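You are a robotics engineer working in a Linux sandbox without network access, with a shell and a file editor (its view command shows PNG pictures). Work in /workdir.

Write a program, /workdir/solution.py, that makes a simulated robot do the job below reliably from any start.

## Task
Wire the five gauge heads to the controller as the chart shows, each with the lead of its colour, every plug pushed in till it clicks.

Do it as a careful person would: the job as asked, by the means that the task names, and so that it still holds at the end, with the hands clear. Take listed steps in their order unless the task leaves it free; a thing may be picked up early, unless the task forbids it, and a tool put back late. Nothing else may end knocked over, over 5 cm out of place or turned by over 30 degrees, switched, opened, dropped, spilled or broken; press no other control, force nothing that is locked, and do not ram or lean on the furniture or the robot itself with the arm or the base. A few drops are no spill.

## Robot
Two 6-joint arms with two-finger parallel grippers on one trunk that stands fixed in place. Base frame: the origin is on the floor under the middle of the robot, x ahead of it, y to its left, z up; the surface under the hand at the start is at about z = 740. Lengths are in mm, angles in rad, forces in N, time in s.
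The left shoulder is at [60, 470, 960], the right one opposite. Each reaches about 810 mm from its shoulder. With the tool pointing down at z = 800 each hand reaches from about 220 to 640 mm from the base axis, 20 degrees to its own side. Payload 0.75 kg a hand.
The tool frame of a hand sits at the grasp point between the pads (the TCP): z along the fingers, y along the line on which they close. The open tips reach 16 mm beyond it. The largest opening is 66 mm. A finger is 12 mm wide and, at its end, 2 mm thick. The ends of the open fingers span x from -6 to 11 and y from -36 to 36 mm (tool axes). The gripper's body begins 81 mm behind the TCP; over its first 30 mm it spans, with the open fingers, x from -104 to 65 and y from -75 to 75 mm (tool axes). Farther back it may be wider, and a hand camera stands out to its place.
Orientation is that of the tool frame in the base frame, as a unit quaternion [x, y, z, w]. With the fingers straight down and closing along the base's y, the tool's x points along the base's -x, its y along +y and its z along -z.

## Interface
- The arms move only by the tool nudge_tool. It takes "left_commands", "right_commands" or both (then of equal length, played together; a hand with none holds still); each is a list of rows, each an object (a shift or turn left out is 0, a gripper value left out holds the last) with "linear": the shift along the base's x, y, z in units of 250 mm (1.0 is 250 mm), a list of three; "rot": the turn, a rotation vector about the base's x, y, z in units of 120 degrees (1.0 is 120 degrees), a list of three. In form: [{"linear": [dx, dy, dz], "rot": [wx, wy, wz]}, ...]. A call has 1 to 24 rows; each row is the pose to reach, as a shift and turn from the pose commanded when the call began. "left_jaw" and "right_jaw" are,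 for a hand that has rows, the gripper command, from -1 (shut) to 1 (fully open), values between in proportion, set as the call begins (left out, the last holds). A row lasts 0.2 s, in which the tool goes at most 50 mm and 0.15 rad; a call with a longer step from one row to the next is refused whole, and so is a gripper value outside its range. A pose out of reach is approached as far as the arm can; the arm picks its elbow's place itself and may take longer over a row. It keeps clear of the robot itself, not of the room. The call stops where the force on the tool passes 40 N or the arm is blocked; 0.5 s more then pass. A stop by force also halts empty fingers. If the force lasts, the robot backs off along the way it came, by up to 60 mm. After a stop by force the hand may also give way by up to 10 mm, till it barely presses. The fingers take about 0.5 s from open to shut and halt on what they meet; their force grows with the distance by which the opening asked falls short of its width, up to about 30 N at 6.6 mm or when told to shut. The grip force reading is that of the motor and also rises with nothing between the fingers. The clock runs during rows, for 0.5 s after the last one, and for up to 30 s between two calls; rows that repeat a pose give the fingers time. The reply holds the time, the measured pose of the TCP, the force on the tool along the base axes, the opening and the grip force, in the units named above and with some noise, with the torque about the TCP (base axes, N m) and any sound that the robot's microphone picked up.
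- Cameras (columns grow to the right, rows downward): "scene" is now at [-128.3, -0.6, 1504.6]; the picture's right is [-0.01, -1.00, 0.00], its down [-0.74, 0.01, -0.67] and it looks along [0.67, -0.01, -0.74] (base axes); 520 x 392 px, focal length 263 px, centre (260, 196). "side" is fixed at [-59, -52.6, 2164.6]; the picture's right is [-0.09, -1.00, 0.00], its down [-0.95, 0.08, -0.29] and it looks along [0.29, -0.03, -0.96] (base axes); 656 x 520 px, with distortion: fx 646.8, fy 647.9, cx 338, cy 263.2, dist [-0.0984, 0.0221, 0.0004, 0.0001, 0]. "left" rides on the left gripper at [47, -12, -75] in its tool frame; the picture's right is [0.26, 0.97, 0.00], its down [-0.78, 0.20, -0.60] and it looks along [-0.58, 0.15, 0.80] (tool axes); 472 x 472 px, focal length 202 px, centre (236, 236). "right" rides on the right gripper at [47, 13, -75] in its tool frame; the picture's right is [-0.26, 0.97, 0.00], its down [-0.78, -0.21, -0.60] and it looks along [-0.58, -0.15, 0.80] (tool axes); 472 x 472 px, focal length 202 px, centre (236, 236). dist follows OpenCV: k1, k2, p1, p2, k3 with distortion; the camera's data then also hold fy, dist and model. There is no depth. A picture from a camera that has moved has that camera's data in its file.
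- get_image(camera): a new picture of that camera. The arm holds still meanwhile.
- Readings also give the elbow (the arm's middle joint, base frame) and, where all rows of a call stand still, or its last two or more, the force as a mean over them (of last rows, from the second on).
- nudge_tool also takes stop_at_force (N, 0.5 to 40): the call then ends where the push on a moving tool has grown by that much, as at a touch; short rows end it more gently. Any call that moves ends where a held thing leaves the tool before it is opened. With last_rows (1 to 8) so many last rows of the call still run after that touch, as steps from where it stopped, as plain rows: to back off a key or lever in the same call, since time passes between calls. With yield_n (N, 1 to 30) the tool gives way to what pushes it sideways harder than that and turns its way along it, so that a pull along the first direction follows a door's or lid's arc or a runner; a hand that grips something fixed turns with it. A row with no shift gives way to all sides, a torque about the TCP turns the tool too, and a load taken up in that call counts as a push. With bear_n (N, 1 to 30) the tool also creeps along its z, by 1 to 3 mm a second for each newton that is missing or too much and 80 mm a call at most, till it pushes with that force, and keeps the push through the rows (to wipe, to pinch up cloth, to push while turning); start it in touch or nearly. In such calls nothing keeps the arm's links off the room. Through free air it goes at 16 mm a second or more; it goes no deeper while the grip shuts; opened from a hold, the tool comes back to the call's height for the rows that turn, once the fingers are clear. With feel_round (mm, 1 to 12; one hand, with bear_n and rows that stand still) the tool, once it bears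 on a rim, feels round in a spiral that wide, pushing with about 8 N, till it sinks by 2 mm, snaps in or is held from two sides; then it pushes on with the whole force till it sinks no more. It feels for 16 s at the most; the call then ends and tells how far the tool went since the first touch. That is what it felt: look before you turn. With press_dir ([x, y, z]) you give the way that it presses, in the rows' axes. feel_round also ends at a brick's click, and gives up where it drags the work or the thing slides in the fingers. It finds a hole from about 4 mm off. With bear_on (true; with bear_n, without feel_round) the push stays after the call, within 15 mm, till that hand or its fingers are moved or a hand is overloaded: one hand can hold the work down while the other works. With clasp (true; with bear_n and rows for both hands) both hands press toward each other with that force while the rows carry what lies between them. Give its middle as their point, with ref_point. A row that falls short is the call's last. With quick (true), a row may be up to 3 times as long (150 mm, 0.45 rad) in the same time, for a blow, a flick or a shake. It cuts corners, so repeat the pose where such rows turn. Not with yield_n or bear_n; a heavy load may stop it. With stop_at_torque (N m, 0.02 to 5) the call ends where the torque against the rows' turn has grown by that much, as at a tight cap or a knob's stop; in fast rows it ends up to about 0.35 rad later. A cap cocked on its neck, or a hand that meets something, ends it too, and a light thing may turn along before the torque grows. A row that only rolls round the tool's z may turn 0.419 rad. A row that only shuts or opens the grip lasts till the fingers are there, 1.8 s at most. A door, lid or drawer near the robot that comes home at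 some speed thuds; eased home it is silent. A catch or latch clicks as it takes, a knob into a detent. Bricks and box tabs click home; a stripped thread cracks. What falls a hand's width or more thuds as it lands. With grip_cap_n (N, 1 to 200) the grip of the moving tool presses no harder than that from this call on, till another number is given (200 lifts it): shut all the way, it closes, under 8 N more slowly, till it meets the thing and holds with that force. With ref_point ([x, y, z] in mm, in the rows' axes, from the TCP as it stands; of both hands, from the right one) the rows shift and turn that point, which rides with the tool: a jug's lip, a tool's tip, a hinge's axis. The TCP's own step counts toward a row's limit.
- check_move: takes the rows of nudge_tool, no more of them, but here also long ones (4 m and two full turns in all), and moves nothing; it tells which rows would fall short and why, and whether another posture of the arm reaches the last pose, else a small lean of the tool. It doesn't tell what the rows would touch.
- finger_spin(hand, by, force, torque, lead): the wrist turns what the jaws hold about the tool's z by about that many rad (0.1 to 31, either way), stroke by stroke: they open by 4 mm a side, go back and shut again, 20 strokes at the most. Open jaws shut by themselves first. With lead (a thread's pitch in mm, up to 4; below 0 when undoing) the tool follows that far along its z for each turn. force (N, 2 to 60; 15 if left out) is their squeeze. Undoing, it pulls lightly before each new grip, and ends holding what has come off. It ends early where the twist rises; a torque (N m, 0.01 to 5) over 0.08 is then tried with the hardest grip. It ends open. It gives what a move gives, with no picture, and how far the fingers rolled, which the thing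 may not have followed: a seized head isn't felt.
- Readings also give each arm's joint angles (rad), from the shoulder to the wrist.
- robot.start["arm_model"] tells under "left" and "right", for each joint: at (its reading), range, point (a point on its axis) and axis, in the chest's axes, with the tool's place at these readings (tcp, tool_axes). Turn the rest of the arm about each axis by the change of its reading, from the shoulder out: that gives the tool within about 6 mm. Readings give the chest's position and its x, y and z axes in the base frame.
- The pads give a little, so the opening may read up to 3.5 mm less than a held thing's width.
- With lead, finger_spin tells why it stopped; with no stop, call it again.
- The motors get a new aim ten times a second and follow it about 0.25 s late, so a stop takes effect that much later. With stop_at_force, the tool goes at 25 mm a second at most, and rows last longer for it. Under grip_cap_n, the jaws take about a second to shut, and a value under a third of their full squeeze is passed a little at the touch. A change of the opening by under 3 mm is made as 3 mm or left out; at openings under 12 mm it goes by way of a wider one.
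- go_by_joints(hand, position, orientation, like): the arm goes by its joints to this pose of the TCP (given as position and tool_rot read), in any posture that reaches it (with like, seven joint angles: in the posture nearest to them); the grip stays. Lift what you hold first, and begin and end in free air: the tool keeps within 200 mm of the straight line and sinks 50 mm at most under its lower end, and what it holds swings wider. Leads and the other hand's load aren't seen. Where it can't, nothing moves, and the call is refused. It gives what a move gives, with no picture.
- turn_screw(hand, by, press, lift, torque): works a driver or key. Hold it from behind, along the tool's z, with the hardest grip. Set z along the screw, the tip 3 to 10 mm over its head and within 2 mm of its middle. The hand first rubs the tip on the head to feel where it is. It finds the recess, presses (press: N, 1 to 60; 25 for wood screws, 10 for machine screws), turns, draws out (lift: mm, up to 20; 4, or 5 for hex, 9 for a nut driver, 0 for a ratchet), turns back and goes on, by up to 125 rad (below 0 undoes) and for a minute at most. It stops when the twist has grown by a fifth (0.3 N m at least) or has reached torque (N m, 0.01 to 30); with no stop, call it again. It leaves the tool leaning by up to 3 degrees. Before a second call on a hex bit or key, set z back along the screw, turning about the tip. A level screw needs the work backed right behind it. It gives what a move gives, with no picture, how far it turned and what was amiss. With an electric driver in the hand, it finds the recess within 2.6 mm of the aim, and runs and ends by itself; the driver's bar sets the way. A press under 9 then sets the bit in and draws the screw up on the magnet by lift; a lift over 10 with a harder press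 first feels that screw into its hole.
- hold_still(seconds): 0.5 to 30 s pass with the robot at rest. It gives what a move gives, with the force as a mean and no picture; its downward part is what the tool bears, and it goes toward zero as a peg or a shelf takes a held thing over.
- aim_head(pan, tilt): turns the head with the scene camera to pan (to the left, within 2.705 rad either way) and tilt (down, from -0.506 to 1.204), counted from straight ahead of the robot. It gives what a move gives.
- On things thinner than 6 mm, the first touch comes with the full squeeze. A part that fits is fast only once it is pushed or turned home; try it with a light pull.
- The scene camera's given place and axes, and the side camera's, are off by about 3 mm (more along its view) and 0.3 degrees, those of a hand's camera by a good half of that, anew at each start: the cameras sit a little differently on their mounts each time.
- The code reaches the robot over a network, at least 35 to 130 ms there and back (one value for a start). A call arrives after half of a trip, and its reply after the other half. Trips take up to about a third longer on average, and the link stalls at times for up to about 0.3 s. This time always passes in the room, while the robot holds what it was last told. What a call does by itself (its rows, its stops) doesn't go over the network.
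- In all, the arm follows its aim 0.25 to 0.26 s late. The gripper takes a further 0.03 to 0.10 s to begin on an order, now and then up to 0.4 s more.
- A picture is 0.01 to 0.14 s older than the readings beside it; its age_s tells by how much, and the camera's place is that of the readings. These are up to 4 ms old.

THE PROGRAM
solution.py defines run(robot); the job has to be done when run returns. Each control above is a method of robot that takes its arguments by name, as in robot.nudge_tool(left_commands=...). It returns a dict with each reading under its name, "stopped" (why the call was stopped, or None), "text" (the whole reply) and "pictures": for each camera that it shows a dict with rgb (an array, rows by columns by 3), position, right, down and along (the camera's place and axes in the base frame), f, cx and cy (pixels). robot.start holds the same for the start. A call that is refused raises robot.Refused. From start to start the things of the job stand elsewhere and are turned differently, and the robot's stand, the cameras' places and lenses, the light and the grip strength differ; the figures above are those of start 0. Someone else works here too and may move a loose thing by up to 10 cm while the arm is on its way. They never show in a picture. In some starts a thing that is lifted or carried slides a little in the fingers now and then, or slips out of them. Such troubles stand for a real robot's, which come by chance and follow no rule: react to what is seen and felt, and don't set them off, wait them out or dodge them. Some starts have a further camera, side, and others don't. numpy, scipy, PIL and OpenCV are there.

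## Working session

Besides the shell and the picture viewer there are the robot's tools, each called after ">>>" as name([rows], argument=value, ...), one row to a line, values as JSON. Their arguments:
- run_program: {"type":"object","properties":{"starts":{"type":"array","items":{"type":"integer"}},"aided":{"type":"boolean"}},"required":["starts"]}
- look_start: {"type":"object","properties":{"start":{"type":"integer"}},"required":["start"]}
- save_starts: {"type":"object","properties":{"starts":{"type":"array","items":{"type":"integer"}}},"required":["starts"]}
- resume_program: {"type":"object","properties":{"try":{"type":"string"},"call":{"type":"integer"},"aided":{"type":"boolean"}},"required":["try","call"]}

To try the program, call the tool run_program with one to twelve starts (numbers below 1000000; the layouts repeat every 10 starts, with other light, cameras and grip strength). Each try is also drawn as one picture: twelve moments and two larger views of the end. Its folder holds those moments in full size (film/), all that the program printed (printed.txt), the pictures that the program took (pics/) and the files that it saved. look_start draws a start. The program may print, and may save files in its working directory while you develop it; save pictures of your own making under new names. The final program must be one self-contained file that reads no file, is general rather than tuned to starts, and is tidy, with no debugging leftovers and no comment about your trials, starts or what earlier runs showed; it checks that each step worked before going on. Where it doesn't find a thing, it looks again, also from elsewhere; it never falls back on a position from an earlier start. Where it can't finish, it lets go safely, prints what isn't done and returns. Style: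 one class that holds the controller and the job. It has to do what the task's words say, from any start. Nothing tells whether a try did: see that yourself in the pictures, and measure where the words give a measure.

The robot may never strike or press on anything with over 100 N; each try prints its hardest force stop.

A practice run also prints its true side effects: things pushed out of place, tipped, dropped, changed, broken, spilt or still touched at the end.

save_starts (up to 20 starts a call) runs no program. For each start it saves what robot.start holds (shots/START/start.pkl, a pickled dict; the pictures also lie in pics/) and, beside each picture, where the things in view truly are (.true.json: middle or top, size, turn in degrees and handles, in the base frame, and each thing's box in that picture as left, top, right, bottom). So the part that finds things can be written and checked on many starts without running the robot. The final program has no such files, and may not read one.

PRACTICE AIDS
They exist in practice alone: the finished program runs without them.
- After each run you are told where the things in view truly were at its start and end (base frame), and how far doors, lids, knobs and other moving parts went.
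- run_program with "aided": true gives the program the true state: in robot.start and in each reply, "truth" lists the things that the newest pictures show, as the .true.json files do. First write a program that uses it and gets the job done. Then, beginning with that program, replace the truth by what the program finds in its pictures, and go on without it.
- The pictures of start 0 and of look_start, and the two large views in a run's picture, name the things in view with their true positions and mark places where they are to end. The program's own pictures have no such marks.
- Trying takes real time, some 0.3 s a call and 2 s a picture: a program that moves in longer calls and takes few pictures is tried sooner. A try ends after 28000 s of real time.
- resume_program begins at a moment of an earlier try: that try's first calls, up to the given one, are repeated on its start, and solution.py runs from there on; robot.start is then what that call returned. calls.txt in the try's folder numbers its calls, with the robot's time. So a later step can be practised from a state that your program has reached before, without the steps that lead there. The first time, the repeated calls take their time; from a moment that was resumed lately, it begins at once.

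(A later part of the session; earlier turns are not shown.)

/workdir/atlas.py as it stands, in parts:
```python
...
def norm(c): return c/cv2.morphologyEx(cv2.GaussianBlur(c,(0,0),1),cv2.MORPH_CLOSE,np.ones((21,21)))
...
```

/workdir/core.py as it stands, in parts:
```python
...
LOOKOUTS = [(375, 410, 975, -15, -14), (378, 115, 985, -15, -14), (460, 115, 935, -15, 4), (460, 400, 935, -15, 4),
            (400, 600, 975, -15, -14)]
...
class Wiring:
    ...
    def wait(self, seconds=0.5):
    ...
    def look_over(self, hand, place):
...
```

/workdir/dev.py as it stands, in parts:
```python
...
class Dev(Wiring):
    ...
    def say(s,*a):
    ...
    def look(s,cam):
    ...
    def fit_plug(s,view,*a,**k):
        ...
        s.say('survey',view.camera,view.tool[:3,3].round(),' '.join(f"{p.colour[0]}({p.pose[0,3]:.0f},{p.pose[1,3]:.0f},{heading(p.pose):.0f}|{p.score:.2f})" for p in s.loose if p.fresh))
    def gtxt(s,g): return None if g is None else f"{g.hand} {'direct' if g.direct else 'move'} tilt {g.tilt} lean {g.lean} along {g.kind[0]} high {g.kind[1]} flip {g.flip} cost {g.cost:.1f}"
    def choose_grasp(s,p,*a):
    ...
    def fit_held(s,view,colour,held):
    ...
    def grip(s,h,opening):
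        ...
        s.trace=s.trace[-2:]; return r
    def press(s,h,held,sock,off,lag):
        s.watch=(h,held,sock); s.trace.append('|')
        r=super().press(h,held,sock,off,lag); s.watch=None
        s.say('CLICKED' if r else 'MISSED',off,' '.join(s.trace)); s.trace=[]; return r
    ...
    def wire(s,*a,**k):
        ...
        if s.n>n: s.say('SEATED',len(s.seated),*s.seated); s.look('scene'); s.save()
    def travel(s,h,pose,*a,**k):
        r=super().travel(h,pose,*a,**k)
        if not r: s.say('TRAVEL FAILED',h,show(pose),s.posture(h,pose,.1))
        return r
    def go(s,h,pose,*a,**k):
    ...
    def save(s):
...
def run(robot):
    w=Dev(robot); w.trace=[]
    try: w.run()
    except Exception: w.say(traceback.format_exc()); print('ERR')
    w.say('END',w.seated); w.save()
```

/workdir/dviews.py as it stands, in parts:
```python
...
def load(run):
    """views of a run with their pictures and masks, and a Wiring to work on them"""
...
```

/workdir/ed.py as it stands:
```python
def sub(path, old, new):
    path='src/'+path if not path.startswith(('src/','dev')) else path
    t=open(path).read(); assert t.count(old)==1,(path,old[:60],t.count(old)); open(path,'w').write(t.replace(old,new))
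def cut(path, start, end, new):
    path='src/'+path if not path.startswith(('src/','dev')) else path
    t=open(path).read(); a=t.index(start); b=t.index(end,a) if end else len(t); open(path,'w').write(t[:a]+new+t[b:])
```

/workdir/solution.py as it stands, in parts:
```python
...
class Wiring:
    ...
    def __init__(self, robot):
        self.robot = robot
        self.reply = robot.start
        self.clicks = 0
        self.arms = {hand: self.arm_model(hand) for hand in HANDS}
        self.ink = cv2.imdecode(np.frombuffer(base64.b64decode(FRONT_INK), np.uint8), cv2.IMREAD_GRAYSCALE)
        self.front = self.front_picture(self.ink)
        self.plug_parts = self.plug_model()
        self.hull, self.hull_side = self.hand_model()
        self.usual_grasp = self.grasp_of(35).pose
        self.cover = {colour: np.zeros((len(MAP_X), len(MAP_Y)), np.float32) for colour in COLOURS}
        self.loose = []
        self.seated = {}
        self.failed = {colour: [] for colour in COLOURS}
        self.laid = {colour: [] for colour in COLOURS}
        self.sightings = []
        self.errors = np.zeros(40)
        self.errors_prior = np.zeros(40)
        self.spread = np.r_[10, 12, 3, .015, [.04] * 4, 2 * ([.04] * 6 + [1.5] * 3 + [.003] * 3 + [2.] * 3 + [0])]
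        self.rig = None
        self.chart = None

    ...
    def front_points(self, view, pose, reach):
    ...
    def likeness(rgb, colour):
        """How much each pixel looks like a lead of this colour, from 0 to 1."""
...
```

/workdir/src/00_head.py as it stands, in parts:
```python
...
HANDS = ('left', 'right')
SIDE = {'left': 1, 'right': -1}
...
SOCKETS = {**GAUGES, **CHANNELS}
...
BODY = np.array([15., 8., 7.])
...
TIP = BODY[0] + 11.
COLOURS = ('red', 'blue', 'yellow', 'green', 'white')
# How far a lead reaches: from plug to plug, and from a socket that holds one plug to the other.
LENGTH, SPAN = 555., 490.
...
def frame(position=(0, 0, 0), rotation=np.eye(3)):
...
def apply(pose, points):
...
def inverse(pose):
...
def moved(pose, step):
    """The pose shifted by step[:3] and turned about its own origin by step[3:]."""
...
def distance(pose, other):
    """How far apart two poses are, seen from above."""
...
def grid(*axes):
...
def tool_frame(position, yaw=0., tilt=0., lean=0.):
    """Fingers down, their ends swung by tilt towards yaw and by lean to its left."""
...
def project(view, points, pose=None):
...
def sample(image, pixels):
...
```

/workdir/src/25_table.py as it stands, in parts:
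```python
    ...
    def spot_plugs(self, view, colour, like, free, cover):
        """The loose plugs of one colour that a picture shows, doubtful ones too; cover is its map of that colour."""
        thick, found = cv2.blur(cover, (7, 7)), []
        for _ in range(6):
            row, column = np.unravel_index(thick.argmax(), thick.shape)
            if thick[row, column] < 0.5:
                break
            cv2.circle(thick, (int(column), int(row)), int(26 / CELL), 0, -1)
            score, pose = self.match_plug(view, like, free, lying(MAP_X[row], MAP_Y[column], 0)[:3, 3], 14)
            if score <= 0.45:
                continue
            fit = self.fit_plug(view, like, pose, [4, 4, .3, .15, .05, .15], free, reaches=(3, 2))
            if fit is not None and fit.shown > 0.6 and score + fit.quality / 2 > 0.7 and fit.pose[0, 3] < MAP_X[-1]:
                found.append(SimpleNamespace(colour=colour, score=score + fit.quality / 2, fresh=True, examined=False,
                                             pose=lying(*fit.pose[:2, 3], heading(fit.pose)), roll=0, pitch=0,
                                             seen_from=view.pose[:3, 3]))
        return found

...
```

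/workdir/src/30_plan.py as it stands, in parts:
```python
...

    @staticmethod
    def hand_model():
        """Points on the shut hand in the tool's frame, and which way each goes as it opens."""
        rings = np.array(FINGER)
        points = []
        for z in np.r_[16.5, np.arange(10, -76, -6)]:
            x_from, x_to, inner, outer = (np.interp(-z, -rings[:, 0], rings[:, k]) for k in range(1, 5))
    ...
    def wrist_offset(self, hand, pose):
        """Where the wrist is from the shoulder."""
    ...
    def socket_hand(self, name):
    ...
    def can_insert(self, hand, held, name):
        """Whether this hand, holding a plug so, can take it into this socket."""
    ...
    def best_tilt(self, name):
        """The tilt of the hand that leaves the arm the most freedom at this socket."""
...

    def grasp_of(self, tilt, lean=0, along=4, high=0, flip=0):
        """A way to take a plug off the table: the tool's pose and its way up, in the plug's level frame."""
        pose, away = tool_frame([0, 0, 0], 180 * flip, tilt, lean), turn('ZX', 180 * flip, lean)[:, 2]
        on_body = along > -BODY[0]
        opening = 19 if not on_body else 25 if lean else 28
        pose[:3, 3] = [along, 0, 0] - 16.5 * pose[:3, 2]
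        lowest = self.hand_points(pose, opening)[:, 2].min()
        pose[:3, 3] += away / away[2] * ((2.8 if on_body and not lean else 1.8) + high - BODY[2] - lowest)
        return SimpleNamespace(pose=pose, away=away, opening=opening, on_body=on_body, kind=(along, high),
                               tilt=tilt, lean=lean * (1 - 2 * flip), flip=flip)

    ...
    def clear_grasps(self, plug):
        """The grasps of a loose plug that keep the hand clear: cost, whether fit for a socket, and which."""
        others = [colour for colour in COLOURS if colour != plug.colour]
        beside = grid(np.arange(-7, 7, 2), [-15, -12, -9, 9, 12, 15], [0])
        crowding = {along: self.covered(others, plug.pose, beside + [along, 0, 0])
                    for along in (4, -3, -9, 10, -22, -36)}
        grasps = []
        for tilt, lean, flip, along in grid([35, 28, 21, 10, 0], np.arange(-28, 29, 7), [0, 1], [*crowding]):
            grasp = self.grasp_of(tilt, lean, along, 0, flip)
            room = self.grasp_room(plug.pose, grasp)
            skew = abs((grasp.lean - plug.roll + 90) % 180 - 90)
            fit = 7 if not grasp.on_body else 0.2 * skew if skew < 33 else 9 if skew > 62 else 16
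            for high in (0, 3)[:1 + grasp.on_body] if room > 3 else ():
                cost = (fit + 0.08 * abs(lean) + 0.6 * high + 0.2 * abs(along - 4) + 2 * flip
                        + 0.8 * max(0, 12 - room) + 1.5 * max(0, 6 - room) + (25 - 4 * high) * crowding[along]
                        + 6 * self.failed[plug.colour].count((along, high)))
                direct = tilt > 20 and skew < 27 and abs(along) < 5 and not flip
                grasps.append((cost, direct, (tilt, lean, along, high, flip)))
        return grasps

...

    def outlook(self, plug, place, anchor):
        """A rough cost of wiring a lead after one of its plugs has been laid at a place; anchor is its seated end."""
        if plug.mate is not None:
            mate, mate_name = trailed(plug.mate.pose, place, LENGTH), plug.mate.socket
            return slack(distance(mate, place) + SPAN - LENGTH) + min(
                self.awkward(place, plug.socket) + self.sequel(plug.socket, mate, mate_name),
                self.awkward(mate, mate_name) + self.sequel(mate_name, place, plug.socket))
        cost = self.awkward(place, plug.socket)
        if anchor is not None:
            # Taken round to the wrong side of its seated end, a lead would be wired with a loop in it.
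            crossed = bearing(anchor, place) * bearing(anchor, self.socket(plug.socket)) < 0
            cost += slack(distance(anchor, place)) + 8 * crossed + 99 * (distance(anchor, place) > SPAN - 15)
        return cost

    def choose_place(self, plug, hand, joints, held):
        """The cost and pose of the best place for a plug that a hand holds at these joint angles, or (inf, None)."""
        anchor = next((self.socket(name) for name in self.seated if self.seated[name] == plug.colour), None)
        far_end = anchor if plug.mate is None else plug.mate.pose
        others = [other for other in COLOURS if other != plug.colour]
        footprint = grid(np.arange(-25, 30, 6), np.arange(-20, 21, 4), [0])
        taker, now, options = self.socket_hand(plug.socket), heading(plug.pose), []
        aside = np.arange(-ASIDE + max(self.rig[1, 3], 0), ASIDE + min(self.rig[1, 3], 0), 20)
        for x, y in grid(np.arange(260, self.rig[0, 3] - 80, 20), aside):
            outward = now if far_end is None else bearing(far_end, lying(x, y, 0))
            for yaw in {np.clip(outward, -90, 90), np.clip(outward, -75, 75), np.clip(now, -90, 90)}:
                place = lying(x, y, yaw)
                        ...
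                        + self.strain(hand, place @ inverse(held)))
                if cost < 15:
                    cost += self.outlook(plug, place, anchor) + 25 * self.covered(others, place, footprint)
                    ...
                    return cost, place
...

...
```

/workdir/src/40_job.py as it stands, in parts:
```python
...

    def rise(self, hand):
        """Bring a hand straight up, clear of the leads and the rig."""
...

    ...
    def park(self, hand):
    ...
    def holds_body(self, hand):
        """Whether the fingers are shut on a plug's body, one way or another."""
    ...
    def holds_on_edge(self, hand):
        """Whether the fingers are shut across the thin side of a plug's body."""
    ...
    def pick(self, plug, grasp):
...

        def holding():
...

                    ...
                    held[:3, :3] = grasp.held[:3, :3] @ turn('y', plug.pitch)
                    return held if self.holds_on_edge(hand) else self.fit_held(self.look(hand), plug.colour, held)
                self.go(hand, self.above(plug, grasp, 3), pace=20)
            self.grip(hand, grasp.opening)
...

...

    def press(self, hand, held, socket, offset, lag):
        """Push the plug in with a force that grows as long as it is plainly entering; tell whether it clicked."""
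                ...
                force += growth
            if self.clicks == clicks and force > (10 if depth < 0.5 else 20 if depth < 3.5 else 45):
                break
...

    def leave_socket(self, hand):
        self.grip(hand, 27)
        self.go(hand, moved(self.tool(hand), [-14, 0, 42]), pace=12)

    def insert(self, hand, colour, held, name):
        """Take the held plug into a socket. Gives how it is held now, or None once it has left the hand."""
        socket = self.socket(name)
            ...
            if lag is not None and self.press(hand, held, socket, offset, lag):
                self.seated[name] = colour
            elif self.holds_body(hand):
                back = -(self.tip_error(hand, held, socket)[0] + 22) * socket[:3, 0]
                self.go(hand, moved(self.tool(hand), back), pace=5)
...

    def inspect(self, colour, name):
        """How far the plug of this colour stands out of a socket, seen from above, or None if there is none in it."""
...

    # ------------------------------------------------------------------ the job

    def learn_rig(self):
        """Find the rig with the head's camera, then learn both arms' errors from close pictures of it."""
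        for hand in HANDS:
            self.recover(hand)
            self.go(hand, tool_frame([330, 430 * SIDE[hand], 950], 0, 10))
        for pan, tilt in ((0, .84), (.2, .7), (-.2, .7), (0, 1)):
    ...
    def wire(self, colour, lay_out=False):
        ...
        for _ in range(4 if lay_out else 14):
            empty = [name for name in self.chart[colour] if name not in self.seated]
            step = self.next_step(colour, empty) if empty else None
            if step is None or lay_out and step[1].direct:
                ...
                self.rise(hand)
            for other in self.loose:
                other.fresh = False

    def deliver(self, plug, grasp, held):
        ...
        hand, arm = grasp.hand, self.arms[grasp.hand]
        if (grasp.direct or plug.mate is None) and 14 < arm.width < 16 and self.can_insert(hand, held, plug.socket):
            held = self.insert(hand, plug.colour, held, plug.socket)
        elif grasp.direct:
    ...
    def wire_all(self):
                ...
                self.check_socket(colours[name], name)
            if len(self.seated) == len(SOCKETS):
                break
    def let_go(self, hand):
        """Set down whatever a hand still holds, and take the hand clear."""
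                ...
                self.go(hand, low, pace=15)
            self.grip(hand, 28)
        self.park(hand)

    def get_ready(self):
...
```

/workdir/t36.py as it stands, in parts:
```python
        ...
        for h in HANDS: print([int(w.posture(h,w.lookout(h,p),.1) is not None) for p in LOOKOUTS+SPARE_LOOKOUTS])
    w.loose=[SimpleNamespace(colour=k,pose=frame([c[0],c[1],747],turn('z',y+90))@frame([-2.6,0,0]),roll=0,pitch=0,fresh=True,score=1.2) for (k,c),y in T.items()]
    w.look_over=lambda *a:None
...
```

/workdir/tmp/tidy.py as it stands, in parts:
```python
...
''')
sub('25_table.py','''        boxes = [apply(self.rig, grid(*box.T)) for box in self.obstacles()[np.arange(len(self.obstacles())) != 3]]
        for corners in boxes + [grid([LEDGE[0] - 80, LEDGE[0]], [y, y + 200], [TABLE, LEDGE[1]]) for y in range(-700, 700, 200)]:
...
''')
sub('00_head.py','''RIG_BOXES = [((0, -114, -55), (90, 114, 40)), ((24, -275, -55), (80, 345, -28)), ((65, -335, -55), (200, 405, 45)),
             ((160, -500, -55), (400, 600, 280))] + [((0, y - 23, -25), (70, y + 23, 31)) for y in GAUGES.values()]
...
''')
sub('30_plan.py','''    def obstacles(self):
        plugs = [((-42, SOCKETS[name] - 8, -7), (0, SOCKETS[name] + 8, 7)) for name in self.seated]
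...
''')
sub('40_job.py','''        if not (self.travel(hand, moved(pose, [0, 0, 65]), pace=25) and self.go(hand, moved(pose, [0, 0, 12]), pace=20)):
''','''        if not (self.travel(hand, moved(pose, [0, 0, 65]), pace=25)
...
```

View /workdir/tmp/a.png

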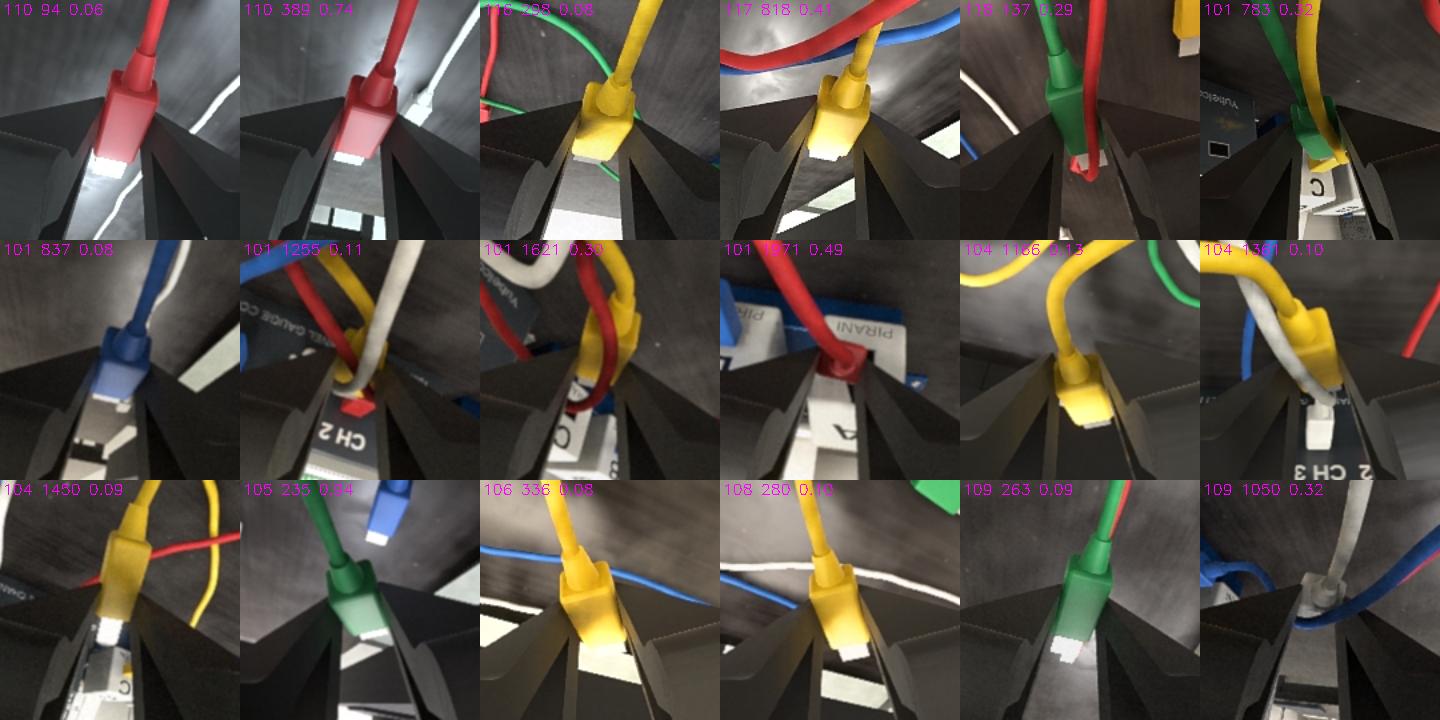

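```bash
cd /workdir && python cl.py 017_start121 455 520 | cut -c1-100; python cl.py 017_start123 372 416 | cut -c1-100; python cl.py 017_start123 545 690 | cut -c1-100; sed -n 474,484p runs/017_start121/calls.txt | tr '\n' ';';  sed -n 382,392p runs/017_start123/calls.txt | tr '\n' ';'; python - <<'EOF'
import cv2,glob,numpy as np
from pathlib import Path
ims=[]
for r,n in (('121',519),('123',424)):
    fs=sorted(glob.glob(f'runs/017_start{r}/pics/*.png'),key=lambda f:int(Path(f).name.split('_')[0]))
    k=[int(Path(f).name.split('_')[0]) for f in fs].index(n); ims+=[cv2.imread(f) for f in fs[k-1:k+3]]
cv2.imwrite('tmp/a.png',np.vstack([np.hstack(ims[:4]),np.hstack(ims[4:])]))
EOF
```

```text
jjjjjjnnnn 
466 t581.9 511_left [350.0, 115.4, 1072.9] nn 
470 t587.6 515_right [346.6, -406.1, 1058.7] nn 
474 t596.1 519_left [301.8, 19.6, 840.8] nnnnnjnn 
484 t609.4 530_left [350.5, 114.1, 1073.3] nn 
488 t615.2 534_right [345.9, -405.4, 1057.5] nn 
492 t623.3 538_right [330.3, -385.5, 869.5] nnnnnnn 
501 t633.1 547_right [334.7, -382.9, 908.2] nnnnnn 
509 t642.8 556_left [352.3, 110.7, 1050.9] nn 
513 t651.9 560_right [345.6, -404.8, 1055.1] nn 
517 t660.3 564_left [317.0, 7.0, 848.5] nnn
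n 
374 t509.8 416_left [349.1, 111.8, 1066.9] nn 
378 t515.6 420_right [344.0, -401.4, 1057.6] nn 
382 t524.5 424_right [354.7, -363.8, 857.9] nnnnnjnn 
392 t536.5 435_left [349.2, 109.5, 1060.4] nn 
396 t545.7 439_right [344.1, -402.1, 1057.2] nn 
400 t554.6 443_right [354.7, -356.8, 854.7] nnnnn 
407 t562.4 450_right [358.6, -355.6, 895.2] nn 
411 t568.0 455_right [370.5, -314.9, 887.5] nn 
415 t571.6 459_right [378.3, -314.5, 865.5] n
jnnnn 
551 t727.9 599_right [406.0, -398.0, 1005.9] n 
554 t731.3 602_left [402.2, 407.8, 1009.8] n 
557 t733.9 605_left [344.5, 407.1, 1059.7] n 
560 t736.8 609_right [343.0, -400.3, 1059.3] nn 
564 t745.0 613_right [325.5, -226.8, 840.4] nnnnnnnnnnn 
577 t764.5 626_right [344.0, -399.2, 1059.8] n 
580 t769.3 629_right [346.2, -100.1, 1054.1] n 
583 t774.7 632_right [401.8, -397.6, 1004.2] n 
586 t778.5 636_right [368.3, -590.5, 1064.8] n 
589 t784.1 639_right [406.5, -112.6, 1002.3] nn 
593 t791.2 643_left [349.3, 113.1, 1063.4] n 
596 t795.0 646_left [406.0, 119.8, 1001.7] n 
599 t799.5 649_left [405.0, 403.4, 1003.1] n 
602 t802.1 652_left [343.2, 409.0, 1059.7] n 
605 t805.5 655_left [370.9, 597.5, 1062.4] n 
608 t808.4 658_right [318.1, -368.4, 940.5] n 
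611 t813.0 661_right [254.5, -320.3, 945.8] nn 
615 t820.2 666_right [334.0, -224.1, 834.2] nnnnnnn 
624 t835.0 675_right [338.5, -223.5, 874.4] nnnnnn 
632 t847.5 683_right [343.4, -400.1, 1060.3] n 
635 t851.3 686_right [405.5, -397.6, 1004.9] n 
638 t855.6 689_right [348.6, -104.5, 1066.4] n 
641 t859.9 692_right [405.0, -112.2, 1006.7] n 
644 t865.8 696_right [370.3, -587.9, 1058.8] n 
647 t871.1 699_left [349.3, 112.1, 1066.2] n 
650 t875.0 702_left [407.8, 121.3, 999.2] n 
653 t879.5 705_left [407.2, 405.2, 1004.5] n 
656 t882.1 708_left [343.0, 407.5, 1061.0] n 
659 t885.5 711_left [370.8, 595.7, 1060.5] n 
662 t889.2 714_right [322.4, -365.1, 939.8] n 
665 t893.1 717_right [322.9, -217.4, 940.1] nn 
669 t901.9 721_right [349.8, -195.2, 837.4] nnnn 
675 t908.6 727_right [349.1, -193.0, 876.5] nnn 
680 t915.5 733_right [355.1, -104.1, 869.0] n 
683 t918.0 736_right [360.1, -102.6, 854.7] njjjjjj
474 596.1 s get_image;475 597.4 s nudge_tool;476 598.6 s nudge_tool;477 599.5 s nudge_tool;478 600.5 s nudge_tool;479 601.8 s nudge_tool;480 602.6 s go_by_joints;481 604.0 s nudge_tool;482 608.2 s nudge_tool;483 609.3 s hold_still;484 609.4 s get_image;382 524.5 s get_image;383 525.9 s nudge_tool;384 526.9 s nudge_tool;385 528.0 s nudge_tool;386 529.3 s nudge_tool;387 530.6 s nudge_tool;388 531.4 s go_by_joints;389 532.8 s nudge_tool;390 535.3 s nudge_tool;391 536.4 s hold_still;392 536.5 s get_image;
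```

View /workdir/tmp/a.png

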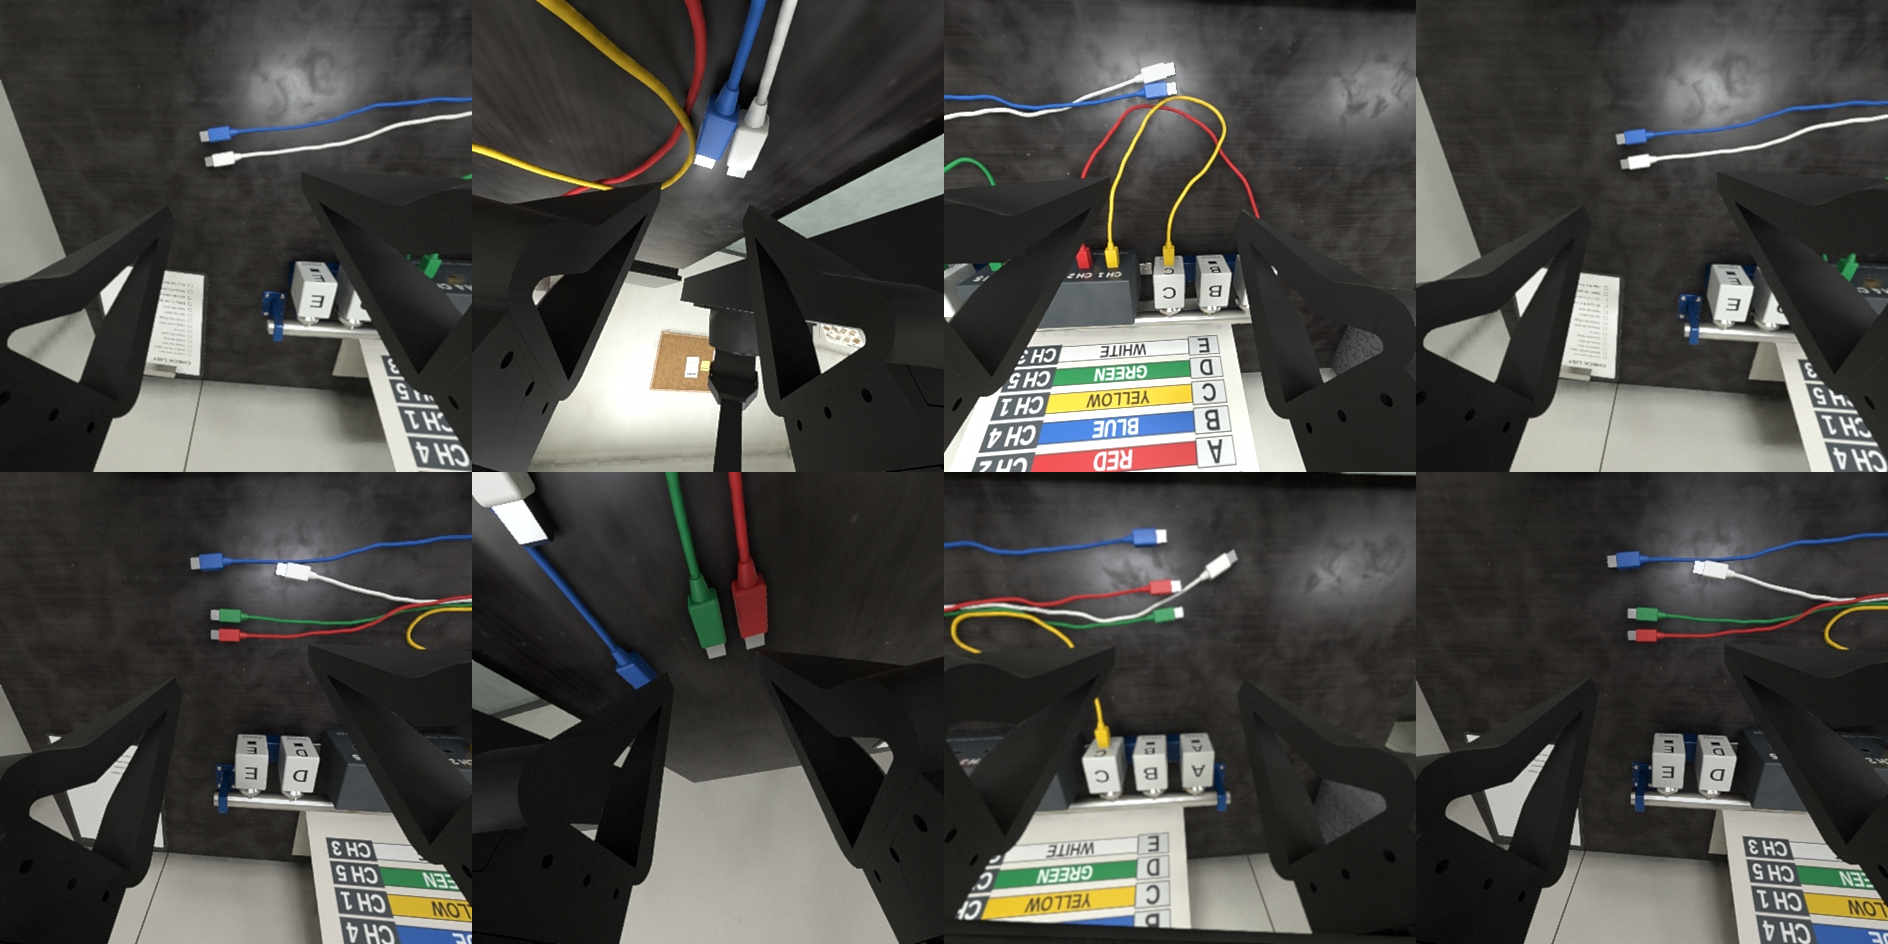

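```bash
cd /workdir && cat > tmp/ch1.py <<'EOF'
import sys; sys.path.insert(0,'.')
from ed import *
# --- constants
sub('00_head.py','''COLOURS = (''','''# How far a plug may stand out of its socket: to count as flush, and with its latch still holding.
FLUSH, PLAY = 1., 3.
COLOURS = (''')
sub('00_head.py','''        self.seated = {}
''','''        self.seated = {}
        self.home = set()
''')
# --- narrow opening
sub('30_plan.py','''    def grasp_of(self, tilt, lean=0, along=4, high=0, flip=0):''','''    def grasp_of(self, tilt, lean=0, along=4, high=0, flip=0, narrow=False):''')
sub('30_plan.py','''        opening = 19 if not on_body else 25 if lean else 28
''','''        opening = 19 if not on_body else 23 if narrow else 25 if lean else 28
''')
sub('30_plan.py','''                grasps.append((cost, direct, (tilt, lean, along, high, flip)))
''','''                grasps.append((cost, direct, (tilt, lean, along, high, flip, crowding[along] > 0.08 and skew < 15)))
''')
# --- tether
sub('30_plan.py','''    def outlook(self, plug, place, anchor):''','''    @staticmethod
    def within_tether(plug, pose):
        """Whether a plug can be taken to a pose without tugging at a lead that is caught in the fingers."""
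        return sum(distance(socket, pose) for socket in plug.tether) < LENGTH - 15

    def outlook(self, plug, place, anchor):''')
sub('30_plan.py','''                if cost < 15:''','''                if cost < 15 and self.within_tether(plug, place):''')
sub('25_table.py','''seen_from=view.pose[:3, 3]))''','''seen_from=view.pose[:3, 3], tether=[]))''')
sub('40_job.py','''    @staticmethod
    def above(plug, grasp, up):''','''    def note_tether(self, view, plug, held):
        """If another lead runs through the fingers over the held plug, note the sockets that it is plugged into."""
        top = project(view, apply(view.tool @ held, grid(np.arange(-14, 13), np.arange(-6, 7), [BODY[2]])))[None]
        weights = sample(view.free, top) + 1e-6
        shares = {colour: np.average(sample(self.likeness(view.rgb, colour), top), weights=weights)
                  for colour in COLOURS}
        if shares.pop(plug.colour) < 0.8 and len(self.laid[plug.colour]) < 4:
            plug.tether = [self.socket(name) for name in self.seated if self.seated[name] == max(shares, key=shares.get)]
            if plug.tether and self.within_tether(plug, plug.pose):
                self.laid[plug.colour].append(plug.pose)
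            else:
                plug.tether = []

    @staticmethod
    def above(plug, grasp, up):''')
sub('40_job.py','''                    return held if self.holds_on_edge(hand) else self.fit_held(self.look(hand), plug.colour, held)
''','''                    if not self.holds_on_edge(hand):
                        view = self.look(hand)
                        held = self.fit_held(view, plug.colour, held)
                        self.note_tether(view, plug, held)
                    return held
''')
sub('40_job.py','''        if (grasp.direct or plug.mate is None) and 14 < arm.width < 16 and self.can_insert(hand, held, plug.socket):
''','''        if ((grasp.direct or plug.mate is None) and 14 < arm.width < 16 and self.can_insert(hand, held, plug.socket)
                and self.within_tether(plug, self.socket(plug.socket))):
''')
sub('40_job.py','''            for other in self.loose:
                other.fresh = False
''','''            for other in self.loose:
                other.fresh, other.tether = False, []
''')
# --- rising
cut('40_job.py','''    def rise(self, hand):''','''    def travel(''','''    def rise(self, hand, height=845):
        """Bring a hand slowly up to about a height, drawing it in if it can't go straight up."""
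        for inward in (0, 0, 25, 60):
            tool = self.tool(hand)
            outward = self.wrist_offset(hand, tool)[:2]
            step = [*-inward * outward / np.linalg.norm(outward), height - tool[2, 3]]
            if step[2] < 30 or self.go(hand, moved(tool, step), pace=25):
                break

    def withdraw(self, hand):
        """Take an open hand up so high that a lead which hangs round a finger slides off."""
        self.rise(hand, 935)
        self.rise(hand)

''')
sub('40_job.py','''[-14, 0, 42]), pace=12)

    def insert''','''[-14, 0, 42]), pace=12)
        self.withdraw(hand)

    def insert''')
sub('40_job.py','''            for hand in HANDS:
                self.rise(hand)
            for other''','''            self.withdraw(grasp.hand)
            for other''')
sub('40_job.py','''            self.grip(hand, 28)
        self.park(hand)''','''            self.grip(hand, 28)
            self.withdraw(hand)
        self.park(hand)''')
# --- seating
sub('40_job.py','''    def press(self, hand, held, socket, offset, lag):''','''    def press(self, hand, held, socket, offset, lag, limit=45):''')
sub('40_job.py','''20 if depth < 3.5 else 45):''','''20 if depth < 3.5 else limit):''')
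sub('40_job.py','''                self.seated[name] = colour
            elif self.holds_body''','''                self.seated[name] = colour
                self.home.add(name)
            elif self.holds_body''')
cut('40_job.py','''    def inspect(self, colour, name):''','''    # ------------------------------------------------------------------ the job''','''    def align(self, view, name):
        """Shift a picture so that the lettering over a socket lies where it should."""
        pose = inverse(self.rig) @ view.pose
        shifts = [pixel - project(view, point, pose) for point, pixel, _ in zip(*self.front_points(view, pose, 3))
                  if abs(point[1] - SOCKETS[name]) < 50 and point[2] > 0]
        if shifts:
            view.centre = view.centre + np.median(shifts, 0)

    def inspect(self, colour, name):
        """How far the plug of this colour stands out of a socket, seen from above, or None if there is none in it."""
        hand = self.socket_hand(name)
        seat = self.socket(name) @ frame([-BODY[0], 0, 0])
        for aside, back in ((12, -25), (35, -35), (-15, -15)):
            self.rise(hand)
            over = tool_frame(seat[:3, 3] + [back, SIDE[hand] * aside, 75], -15 * SIDE[hand], 12)
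            if not self.travel(hand, over, 66):
                continue
            view = self.look(hand)
            self.align(view, name)
            like, fits = self.likeness(view.rgb, colour), []
            for out in (0, 5, 10):
                start = seat @ frame([-out, 0, 0])
                fit = self.fit_plug(view, like, start, [5, 1, .25, .02, .02, .04], view.free, reaches=(4, 3, 2))
                rear = project(view, apply(start, grid([-12, -18, -24], [-2, 0, 2], [2])))
                if fit is not None and sample(like, rear[None]).mean() > 0.5:
                    fits.append(fit)
            fit = max(fits, key=lambda fit: fit.quality, default=None)
            if fits and fit.quality > 0.4:
                return -apply(inverse(self.socket(name)) @ fit.pose, [BODY[0], 0, 0])[0]
        return None

    def press_again(self, name, out):
        """Take hold of a plug that stands out of its socket and push it on; tell whether it clicked."""
        hand, socket, clicked = self.socket_hand(name), self.socket(name), False
        plug = socket @ frame([-BODY[0] - out, 0, 0])
        pose = plug @ self.grasp_of(self.best_tilt(name), along=1).pose
        if self.travel(hand, moved(pose, [-14, 0, 42]), 27) and self.go(hand, pose, pace=8, within=1):
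            held = inverse(self.tool(hand)) @ plug
            self.grip(hand, 0)
            if self.holds_body(hand):
                lag = self.arms[hand].aim - self.arms[hand].joints
                clicked = self.press(hand, held, socket, np.zeros(2), lag, 25 if name in self.home else 45)
        self.leave_socket(hand)
        return clicked

    def check_socket(self, colour, name):
        """Look whether a socket has its plug, push that on unless it has clicked and sits flush, and note how it is."""
        self.seated.pop(name, None)
        for presses in range(3):
            out = self.inspect(colour, name)
            if out is None or out > PLAY:
                self.home.discard(name)
            elif presses and out < FLUSH:
                self.home.add(name)
            if out is None or out < FLUSH and name in self.home or presses == 2:
                break
            if self.press_again(name, out):
                self.home.add(name)
        if out is not None:
            self.seated[name] = colour

''')
sub('40_job.py','''            if len(self.seated) == len(SOCKETS):''','''            if len(self.home) == len(SOCKETS):''')
sub('40_job.py','''if name not in self.seated]
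        print(f'Not done''','''if name not in self.home]
        print(f'Not done''')
sub('dev.py','''    def press(s,h,held,sock,off,lag):''','''    def note_tether(s,view,plug,held):
        super().note_tether(view,plug,held)
        if plug.tether: s.say('TETHER',plug.colour,[t[1,3].round() for t in plug.tether])
    def press(s,h,held,sock,off,lag,*a):''')
sub('dev.py','''super().press(h,held,sock,off,lag)''','''super().press(h,held,sock,off,lag,*a)''')
sub('dev.py',"""flip {g.flip} cost""","""flip {g.flip} open {g.opening} cost""")
sub('t36.py' if 0 else 'dev.py',"w.say('END',w.seated)","w.say('END',w.seated,len(w.home))")
EOF
python tmp/ch1.py && sed -i 's/fresh=True,score=1.2)/fresh=True,score=1.2,tether=[])/' t36.py && python build.py && awk 'length>120{print FILENAME":"FNR": "$0}' solution.py; python t36.py 7 | cut -c1-200
```

```text
L7 r: | (309,132,104) l t28 l0 a4 c0 >A d632 | (394,-276,-104) r t35 l0 a4 c0 >CH2 1s
L7 b: | (361,295,80) l t35 l0 a4 c0 >B d451 | (253,-237,-88) r t35 l-14 a4 c4 >CH4 2s
L7 y: | (393,137,108) l t10 l0 a4 c0 MOVE(280,340,90) 8.2 | (459,-185,-71) r t35 l21 a4 c9 >CH1 d436 | (280,340,90) l t35 l0 a4 c0 >C 3s
L7 g: | (405,-286,-94) r t10 l0 a4 c0 MOVE(280,-620,-90) 1.9 | (380,-74,80) r t28 l0 a4 c0 >CH5 d486 | (280,-620,-90) r t28 l0 a4 c0 >D 3s
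L7 w: | (320,-280,-92) r t21 l0 a4 c0 >E d650 | (331,103,112) r t35 l0 a4 c1 >CH3 2sTraceback (most recent call last):
  File "/workdir/tmp/ch1.py", line 7, in <module>
    sub('00_head.py','''        self.seated = {}
    ~~~^^^^^^^^^^^^^^^^^^^^^^^^^^^^^^^^^^^^^^^^^
    ''','''        self.seated = {}
    ^^^^^^^^^^^^^^^^^^^^^^^^^^^^^^^
            self.home = set()
            ^^^^^^^^^^^^^^^^^
    ''')
    ^^^^
  File "/workdir/ed.py", line 3, in sub
    t=open(path).read(); assert t.count(old)==1,(path,old[:60],t.count(old)); open(path,'w').write(t.replace(old,new))
                                ^^^^^^^^^^^^^^^
AssertionError: ('src/00_head.py', '        self.seated = {}\n', 0)
```

```bash
cd /workdir && python - <<'EOF'
t=open('tmp/ch1.py').read()
a=t.index("sub('00_head.py','''COLOURS"); b=t.index("sub('00_head.py','''        self.seated")
t=t[:a]+t[b:].replace("sub('00_head.py','''        self.seated","sub('10_arm.py','''        self.seated")
open('tmp/ch1.py','w').write(t)
EOF
python tmp/ch1.py && sed -i 's/fresh=True,score=1.2)/fresh=True,score=1.2,tether=[])/' t36.py && python build.py && awk 'length>120{print FILENAME":"FNR": "$0}' solution.py; python t36.py 7 | cut -c1-200
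```

```text
solution.py:1274:             plug.tether = [self.socket(name) for name in self.seated if self.seated[name] == max(shares, key=shares.get)]
L7 r: | (309,132,104) l t28 l0 a4 c0 >A d632 | (394,-276,-104) r t35 l0 a4 c0 >CH2 1s
L7 b: | (361,295,80) l t35 l0 a4 c0 >B d451 | (253,-237,-88) r t35 l-14 a4 c4 >CH4 2s
L7 y: | (393,137,108) l t10 l0 a4 c0 MOVE(280,340,90) 8.2 | (459,-185,-71) r t35 l21 a4 c9 >CH1 d436 | (280,340,90) l t35 l0 a4 c0 >C 4s
L7 g: | (405,-286,-94) r t10 l0 a4 c0 MOVE(280,-620,-90) 1.9 | (380,-74,80) r t28 l0 a4 c0 >CH5 d486 | (280,-620,-90) r t28 l0 a4 c0 >D 4s
L7 w: | (320,-280,-92) r t21 l0 a4 c0 >E d650 | (331,103,112) r t35 l0 a4 c1 >CH3 2s
```

>>> save_starts(starts=[120,127,128])

```text
shots/120: start.pkl, pics/000_scene.true.json, pics/000_right.true.json, pics/000_left.true.json, pics/000_side.true.json
shots/127: start.pkl, pics/000_scene.true.json, pics/000_right.true.json, pics/000_left.true.json, pics/000_side.true.json
shots/128: start.pkl, pics/000_scene.true.json, pics/000_right.true.json, pics/000_left.true.json, pics/000_side.true.json
```

```bash
cd /workdir && python - <<'EOF'
from ed import *
sub('40_job.py','''            plug.tether = [self.socket(name) for name in self.seated if self.seated[name] == max(shares, key=shares.get)]
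''','''            other = max(shares, key=shares.get)
            plug.tether = [self.socket(name) for name in self.seated if self.seated[name] == other]
''')
EOF
tail -2 runs/017_start120/calls.txt; tail -2 runs/017_start128/calls.txt; sed -n 420,437p runs/017_start127/calls.txt | tr '\n' ';'
cat > e12.py <<'EOF'
CHART={'red': ('A', 'CH2'), 'blue': ('B', 'CH4'), 'yellow': ('C', 'CH1'), 'green': ('D', 'CH5'), 'white': ('E', 'CH3')}
def run(robot):
    t=robot.start['clock']; n=120 if t>900 else 128 if t>780 else 127
    w=Dev(SimpleNamespace(start=pickle.load(open(f'/workdir/shots/{n}/start.pkl','rb')))); w.trace=[]; w.robot=robot; w.reply=robot.start
    w.chart=CHART; w.wait()
    colours={name:c for c in CHART for name in CHART[c]}
    try:
        w.seated=dict(colours) if n!=127 else {k:colours[k] for k in ('A','C','CH1','CH2','D','CH5')}; w.home=set(w.seated)
        if n==120: w.home.discard('CH1')
        w.learn_rig()
        if n==127:
            for h in HANDS:
                for p in LOOKOUTS[1::-1]: w.look_over(h,p)
            w.wire('white')
        for name in sorted(w.seated,key=SOCKETS.get): w.check_socket(colours[name],name)
        for h in HANDS: w.let_go(h)
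    except Exception: w.say(traceback.format_exc()); print('ERR')
    w.say('END',w.seated); print(len(w.seated),len(w.home)); w.save()
EOF
python build.py dev.py e12.py
```

```text
760 938.6 s nudge_tool
761 939.5 s nudge_tool
671 812.6 s nudge_tool
672 813.6 s nudge_tool
420 524.5 s nudge_tool;421 526.1 s nudge_tool;422 529.4 s nudge_tool;423 530.5 s hold_still;424 530.6 s get_image;425 533.7 s nudge_tool;426 534.8 s hold_still;427 534.9 s get_image;428 539.6 s nudge_tool;429 540.8 s hold_still;430 540.9 s get_image;431 542.9 s nudge_tool;432 544.0 s hold_still;433 544.1 s get_image;434 546.1 s nudge_tool;435 547.2 s hold_still;436 547.3 s get_image;437 552.2 s nudge_tool;
```

>>> resume_program(try="017_start120", call=761, aided=true)

```text
start 120: the program ran to its end; ended at 1056 s after 99 calls; force stops 6, the hardest at 40 N; side effects: none; picture: runs/020_start120/film.png
truly, at the start (base frame, mm): red gauge lead middle [399.0, -228.0, 743.0]; red gauge plug middle [351.0, 44.0, 747.0], turned 10.0 degrees; red gauge plug middle [448.0, -501.0, 747.0], turned -170.0 degrees; blue gauge lead middle [239.0, -144.0, 743.0]; blue gauge plug middle [224.0, 132.0, 747.0], turned 3.0 degrees; blue gauge plug middle [254.0, -420.0, 747.0], turned -177.0 degrees; yellow gauge lead middle [428.0, -234.0, 746.0]; yellow gauge plug middle [235.0, -250.0, 750.0], turned 134.0 degrees; yellow gauge plug middle [527.0, -442.0, 747.0], turned -173.0 degrees; green gauge lead middle [456.0, -19.0, 743.0]; green gauge plug middle [452.0, 257.0, 747.0], turned 5.0 degrees; green gauge plug middle [456.0, -295.0, 747.0], turned -176.0 degrees; white gauge lead middle [288.0, 23.0, 743.0]; white gauge plug middle [287.0, 299.0, 747.0], turned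 0.0 degrees; white gauge plug middle [288.0, -254.0, 747.0], turned -180.0 degrees
truly, at the end (base frame, mm): red gauge lead middle [377.0, 48.0, 761.0]; red gauge plug middle [502.0, 200.0, 795.0], turned -90.0 degrees; red gauge plug middle [502.0, -67.0, 795.0], turned -94.0 degrees; blue gauge lead middle [372.0, -8.0, 767.0]; blue gauge plug middle [502.0, 130.0, 795.0], turned -90.0 degrees; blue gauge plug middle [503.0, -152.0, 795.0], turned -90.0 degrees; yellow gauge lead middle [400.0, -30.0, 768.0]; yellow gauge plug middle [502.0, 60.0, 795.0], turned -91.0 degrees; yellow gauge plug middle [502.0, -26.0, 796.0], turned -90.0 degrees; green gauge lead middle [405.0, -151.0, 766.0]; green gauge plug middle [502.0, -194.0, 795.0], turned -92.0 degrees; green gauge plug middle [501.0, -279.0, 795.0], turned -93.0 degrees; white gauge lead middle [367.0, -230.0, 764.0]; white gauge plug middle [502.0, -110.0, 795.0], turned -90.0 degrees; white gauge plug middle [502.0, -350.0, 795.0], turned -90.0 degrees; box file middle [756.0, 520.0, 920.0], turned -90.0 degrees
10 10
```

>>> resume_program(try="017_start128", call=672, aided=true)

```text
start 128: the program ran to its end; ended at 943 s after 121 calls; force stops 1, the hardest at 40 N; side effects: none; picture: runs/021_start128/film.png
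truly, at the start (base frame, mm): red gauge lead middle [415.0, -61.0, 748.0]; red gauge plug middle [470.0, 206.0, 747.0], turned -1.0 degrees; red gauge plug middle [336.0, -326.0, 749.0], turned 166.0 degrees; blue gauge lead middle [264.0, -78.0, 744.0]; blue gauge plug middle [306.0, 194.0, 747.0], turned -6.0 degrees; blue gauge plug middle [254.0, -351.0, 747.0], turned -175.0 degrees; yellow gauge lead middle [424.0, 50.0, 743.0]; yellow gauge plug middle [420.0, 325.0, 747.0], turned 0.0 degrees; yellow gauge plug middle [426.0, -224.0, 747.0], turned 174.0 degrees; green gauge lead middle [356.0, 55.0, 743.0]; green gauge plug middle [354.0, 332.0, 747.0], turned 0.0 degrees; green gauge plug middle [356.0, -222.0, 747.0], turned 179.0 degrees; white gauge lead middle [270.0, -54.0, 743.0]; white gauge plug middle [267.0, 218.0, 747.0], turned -5.0 degrees; white gauge plug middle [291.0, -325.0, 747.0], turned 175.0 degrees; wiring chart middle [744.0, 26.0, 873.0], turned -86.0 degrees
truly, at the end (base frame, mm): red gauge lead middle [375.0, 111.0, 764.0]; red gauge plug middle [502.0, 250.0, 795.0], turned -90.0 degrees; red gauge plug middle [502.0, -18.0, 796.0], turned -90.0 degrees; blue gauge lead middle [372.0, 40.0, 768.0]; blue gauge plug middle [502.0, 180.0, 795.0], turned -89.0 degrees; blue gauge plug middle [502.0, -102.0, 795.0], turned -90.0 degrees; yellow gauge lead middle [363.0, 81.0, 763.0]; yellow gauge plug middle [502.0, 110.0, 795.0], turned -90.0 degrees; yellow gauge plug middle [503.0, 24.0, 795.0], turned -90.0 degrees; green gauge lead middle [360.0, -181.0, 764.0]; green gauge plug middle [502.0, -144.0, 795.0], turned -90.0 degrees; green gauge plug middle [502.0, -230.0, 795.0], turned -90.0 degrees; white gauge lead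 middle [366.0, -183.0, 769.0]; white gauge plug middle [503.0, -60.0, 795.0], turned -90.0 degrees; white gauge plug middle [502.0, -300.0, 796.0], turned -90.0 degrees; box file middle [756.0, 570.0, 920.0], turned -90.0 degrees
10 10
```

>>> resume_program(try="017_start127", call=435, aided=true)

```text
start 127: the program ran to its end; ended at 773 s after 197 calls; force stops 1, the hardest at 40 N; side effects: none; picture: runs/022_start127/film.png
truly, at the start (base frame, mm): red gauge lead middle [342.0, -139.0, 743.0]; red gauge plug middle [308.0, 135.0, 748.0], turned 14.0 degrees; red gauge plug middle [359.0, -416.0, 747.0], turned -176.0 degrees; blue gauge lead middle [297.0, 30.0, 744.0]; blue gauge plug middle [361.0, 298.0, 747.0], turned -10.0 degrees; blue gauge plug middle [253.0, -240.0, 747.0], turned -178.0 degrees; yellow gauge lead middle [469.0, -127.0, 743.0]; yellow gauge plug middle [393.0, 139.0, 747.0], turned 18.0 degrees; yellow gauge plug middle [530.0, -396.0, 747.0], turned -169.0 degrees; green gauge lead middle [425.0, -14.0, 743.0]; green gauge plug middle [442.0, 261.0, 747.0], turned 1.0 degrees; green gauge plug middle [405.0, -289.0, 747.0], turned 176.0 degrees; white gauge lead middle [279.0, -16.0, 743.0]; white gauge plug middle [272.0, 254.0, 747.0], turned -8.0 degrees; white gauge plug middle [320.0, -283.0, 747.0], turned 178.0 degrees
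truly, at the end (base frame, mm): red gauge lead middle [389.0, 30.0, 762.0]; red gauge plug middle [503.0, 200.0, 795.0], turned -90.0 degrees; red gauge plug middle [502.0, -68.0, 795.0], turned -90.0 degrees; blue gauge lead middle [329.0, 24.0, 743.0]; blue gauge plug middle [361.0, 298.0, 747.0], turned -10.0 degrees; blue gauge plug middle [264.0, -237.0, 748.0], turned 146.0 degrees; yellow gauge lead middle [360.0, 10.0, 766.0]; yellow gauge plug middle [502.0, 60.0, 795.0], turned -90.0 degrees; yellow gauge plug middle [502.0, -26.0, 795.0], turned -90.0 degrees; green gauge lead middle [409.0, -220.0, 783.0]; green gauge plug middle [502.0, -194.0, 795.0], turned -90.0 degrees; green gauge plug middle [502.0, -280.0, 796.0], turned -91.0 degrees; white gauge lead middle [367.0, -226.0, 765.0]; white gauge plug middle [502.0, -110.0, 795.0], turned -90.0 degrees; white gauge plug middle [502.0, -350.0, 795.0], turned -90.0 degrees; box file middle [756.0, 520.0, 920.0], turned -90.0 degrees
8 8
```

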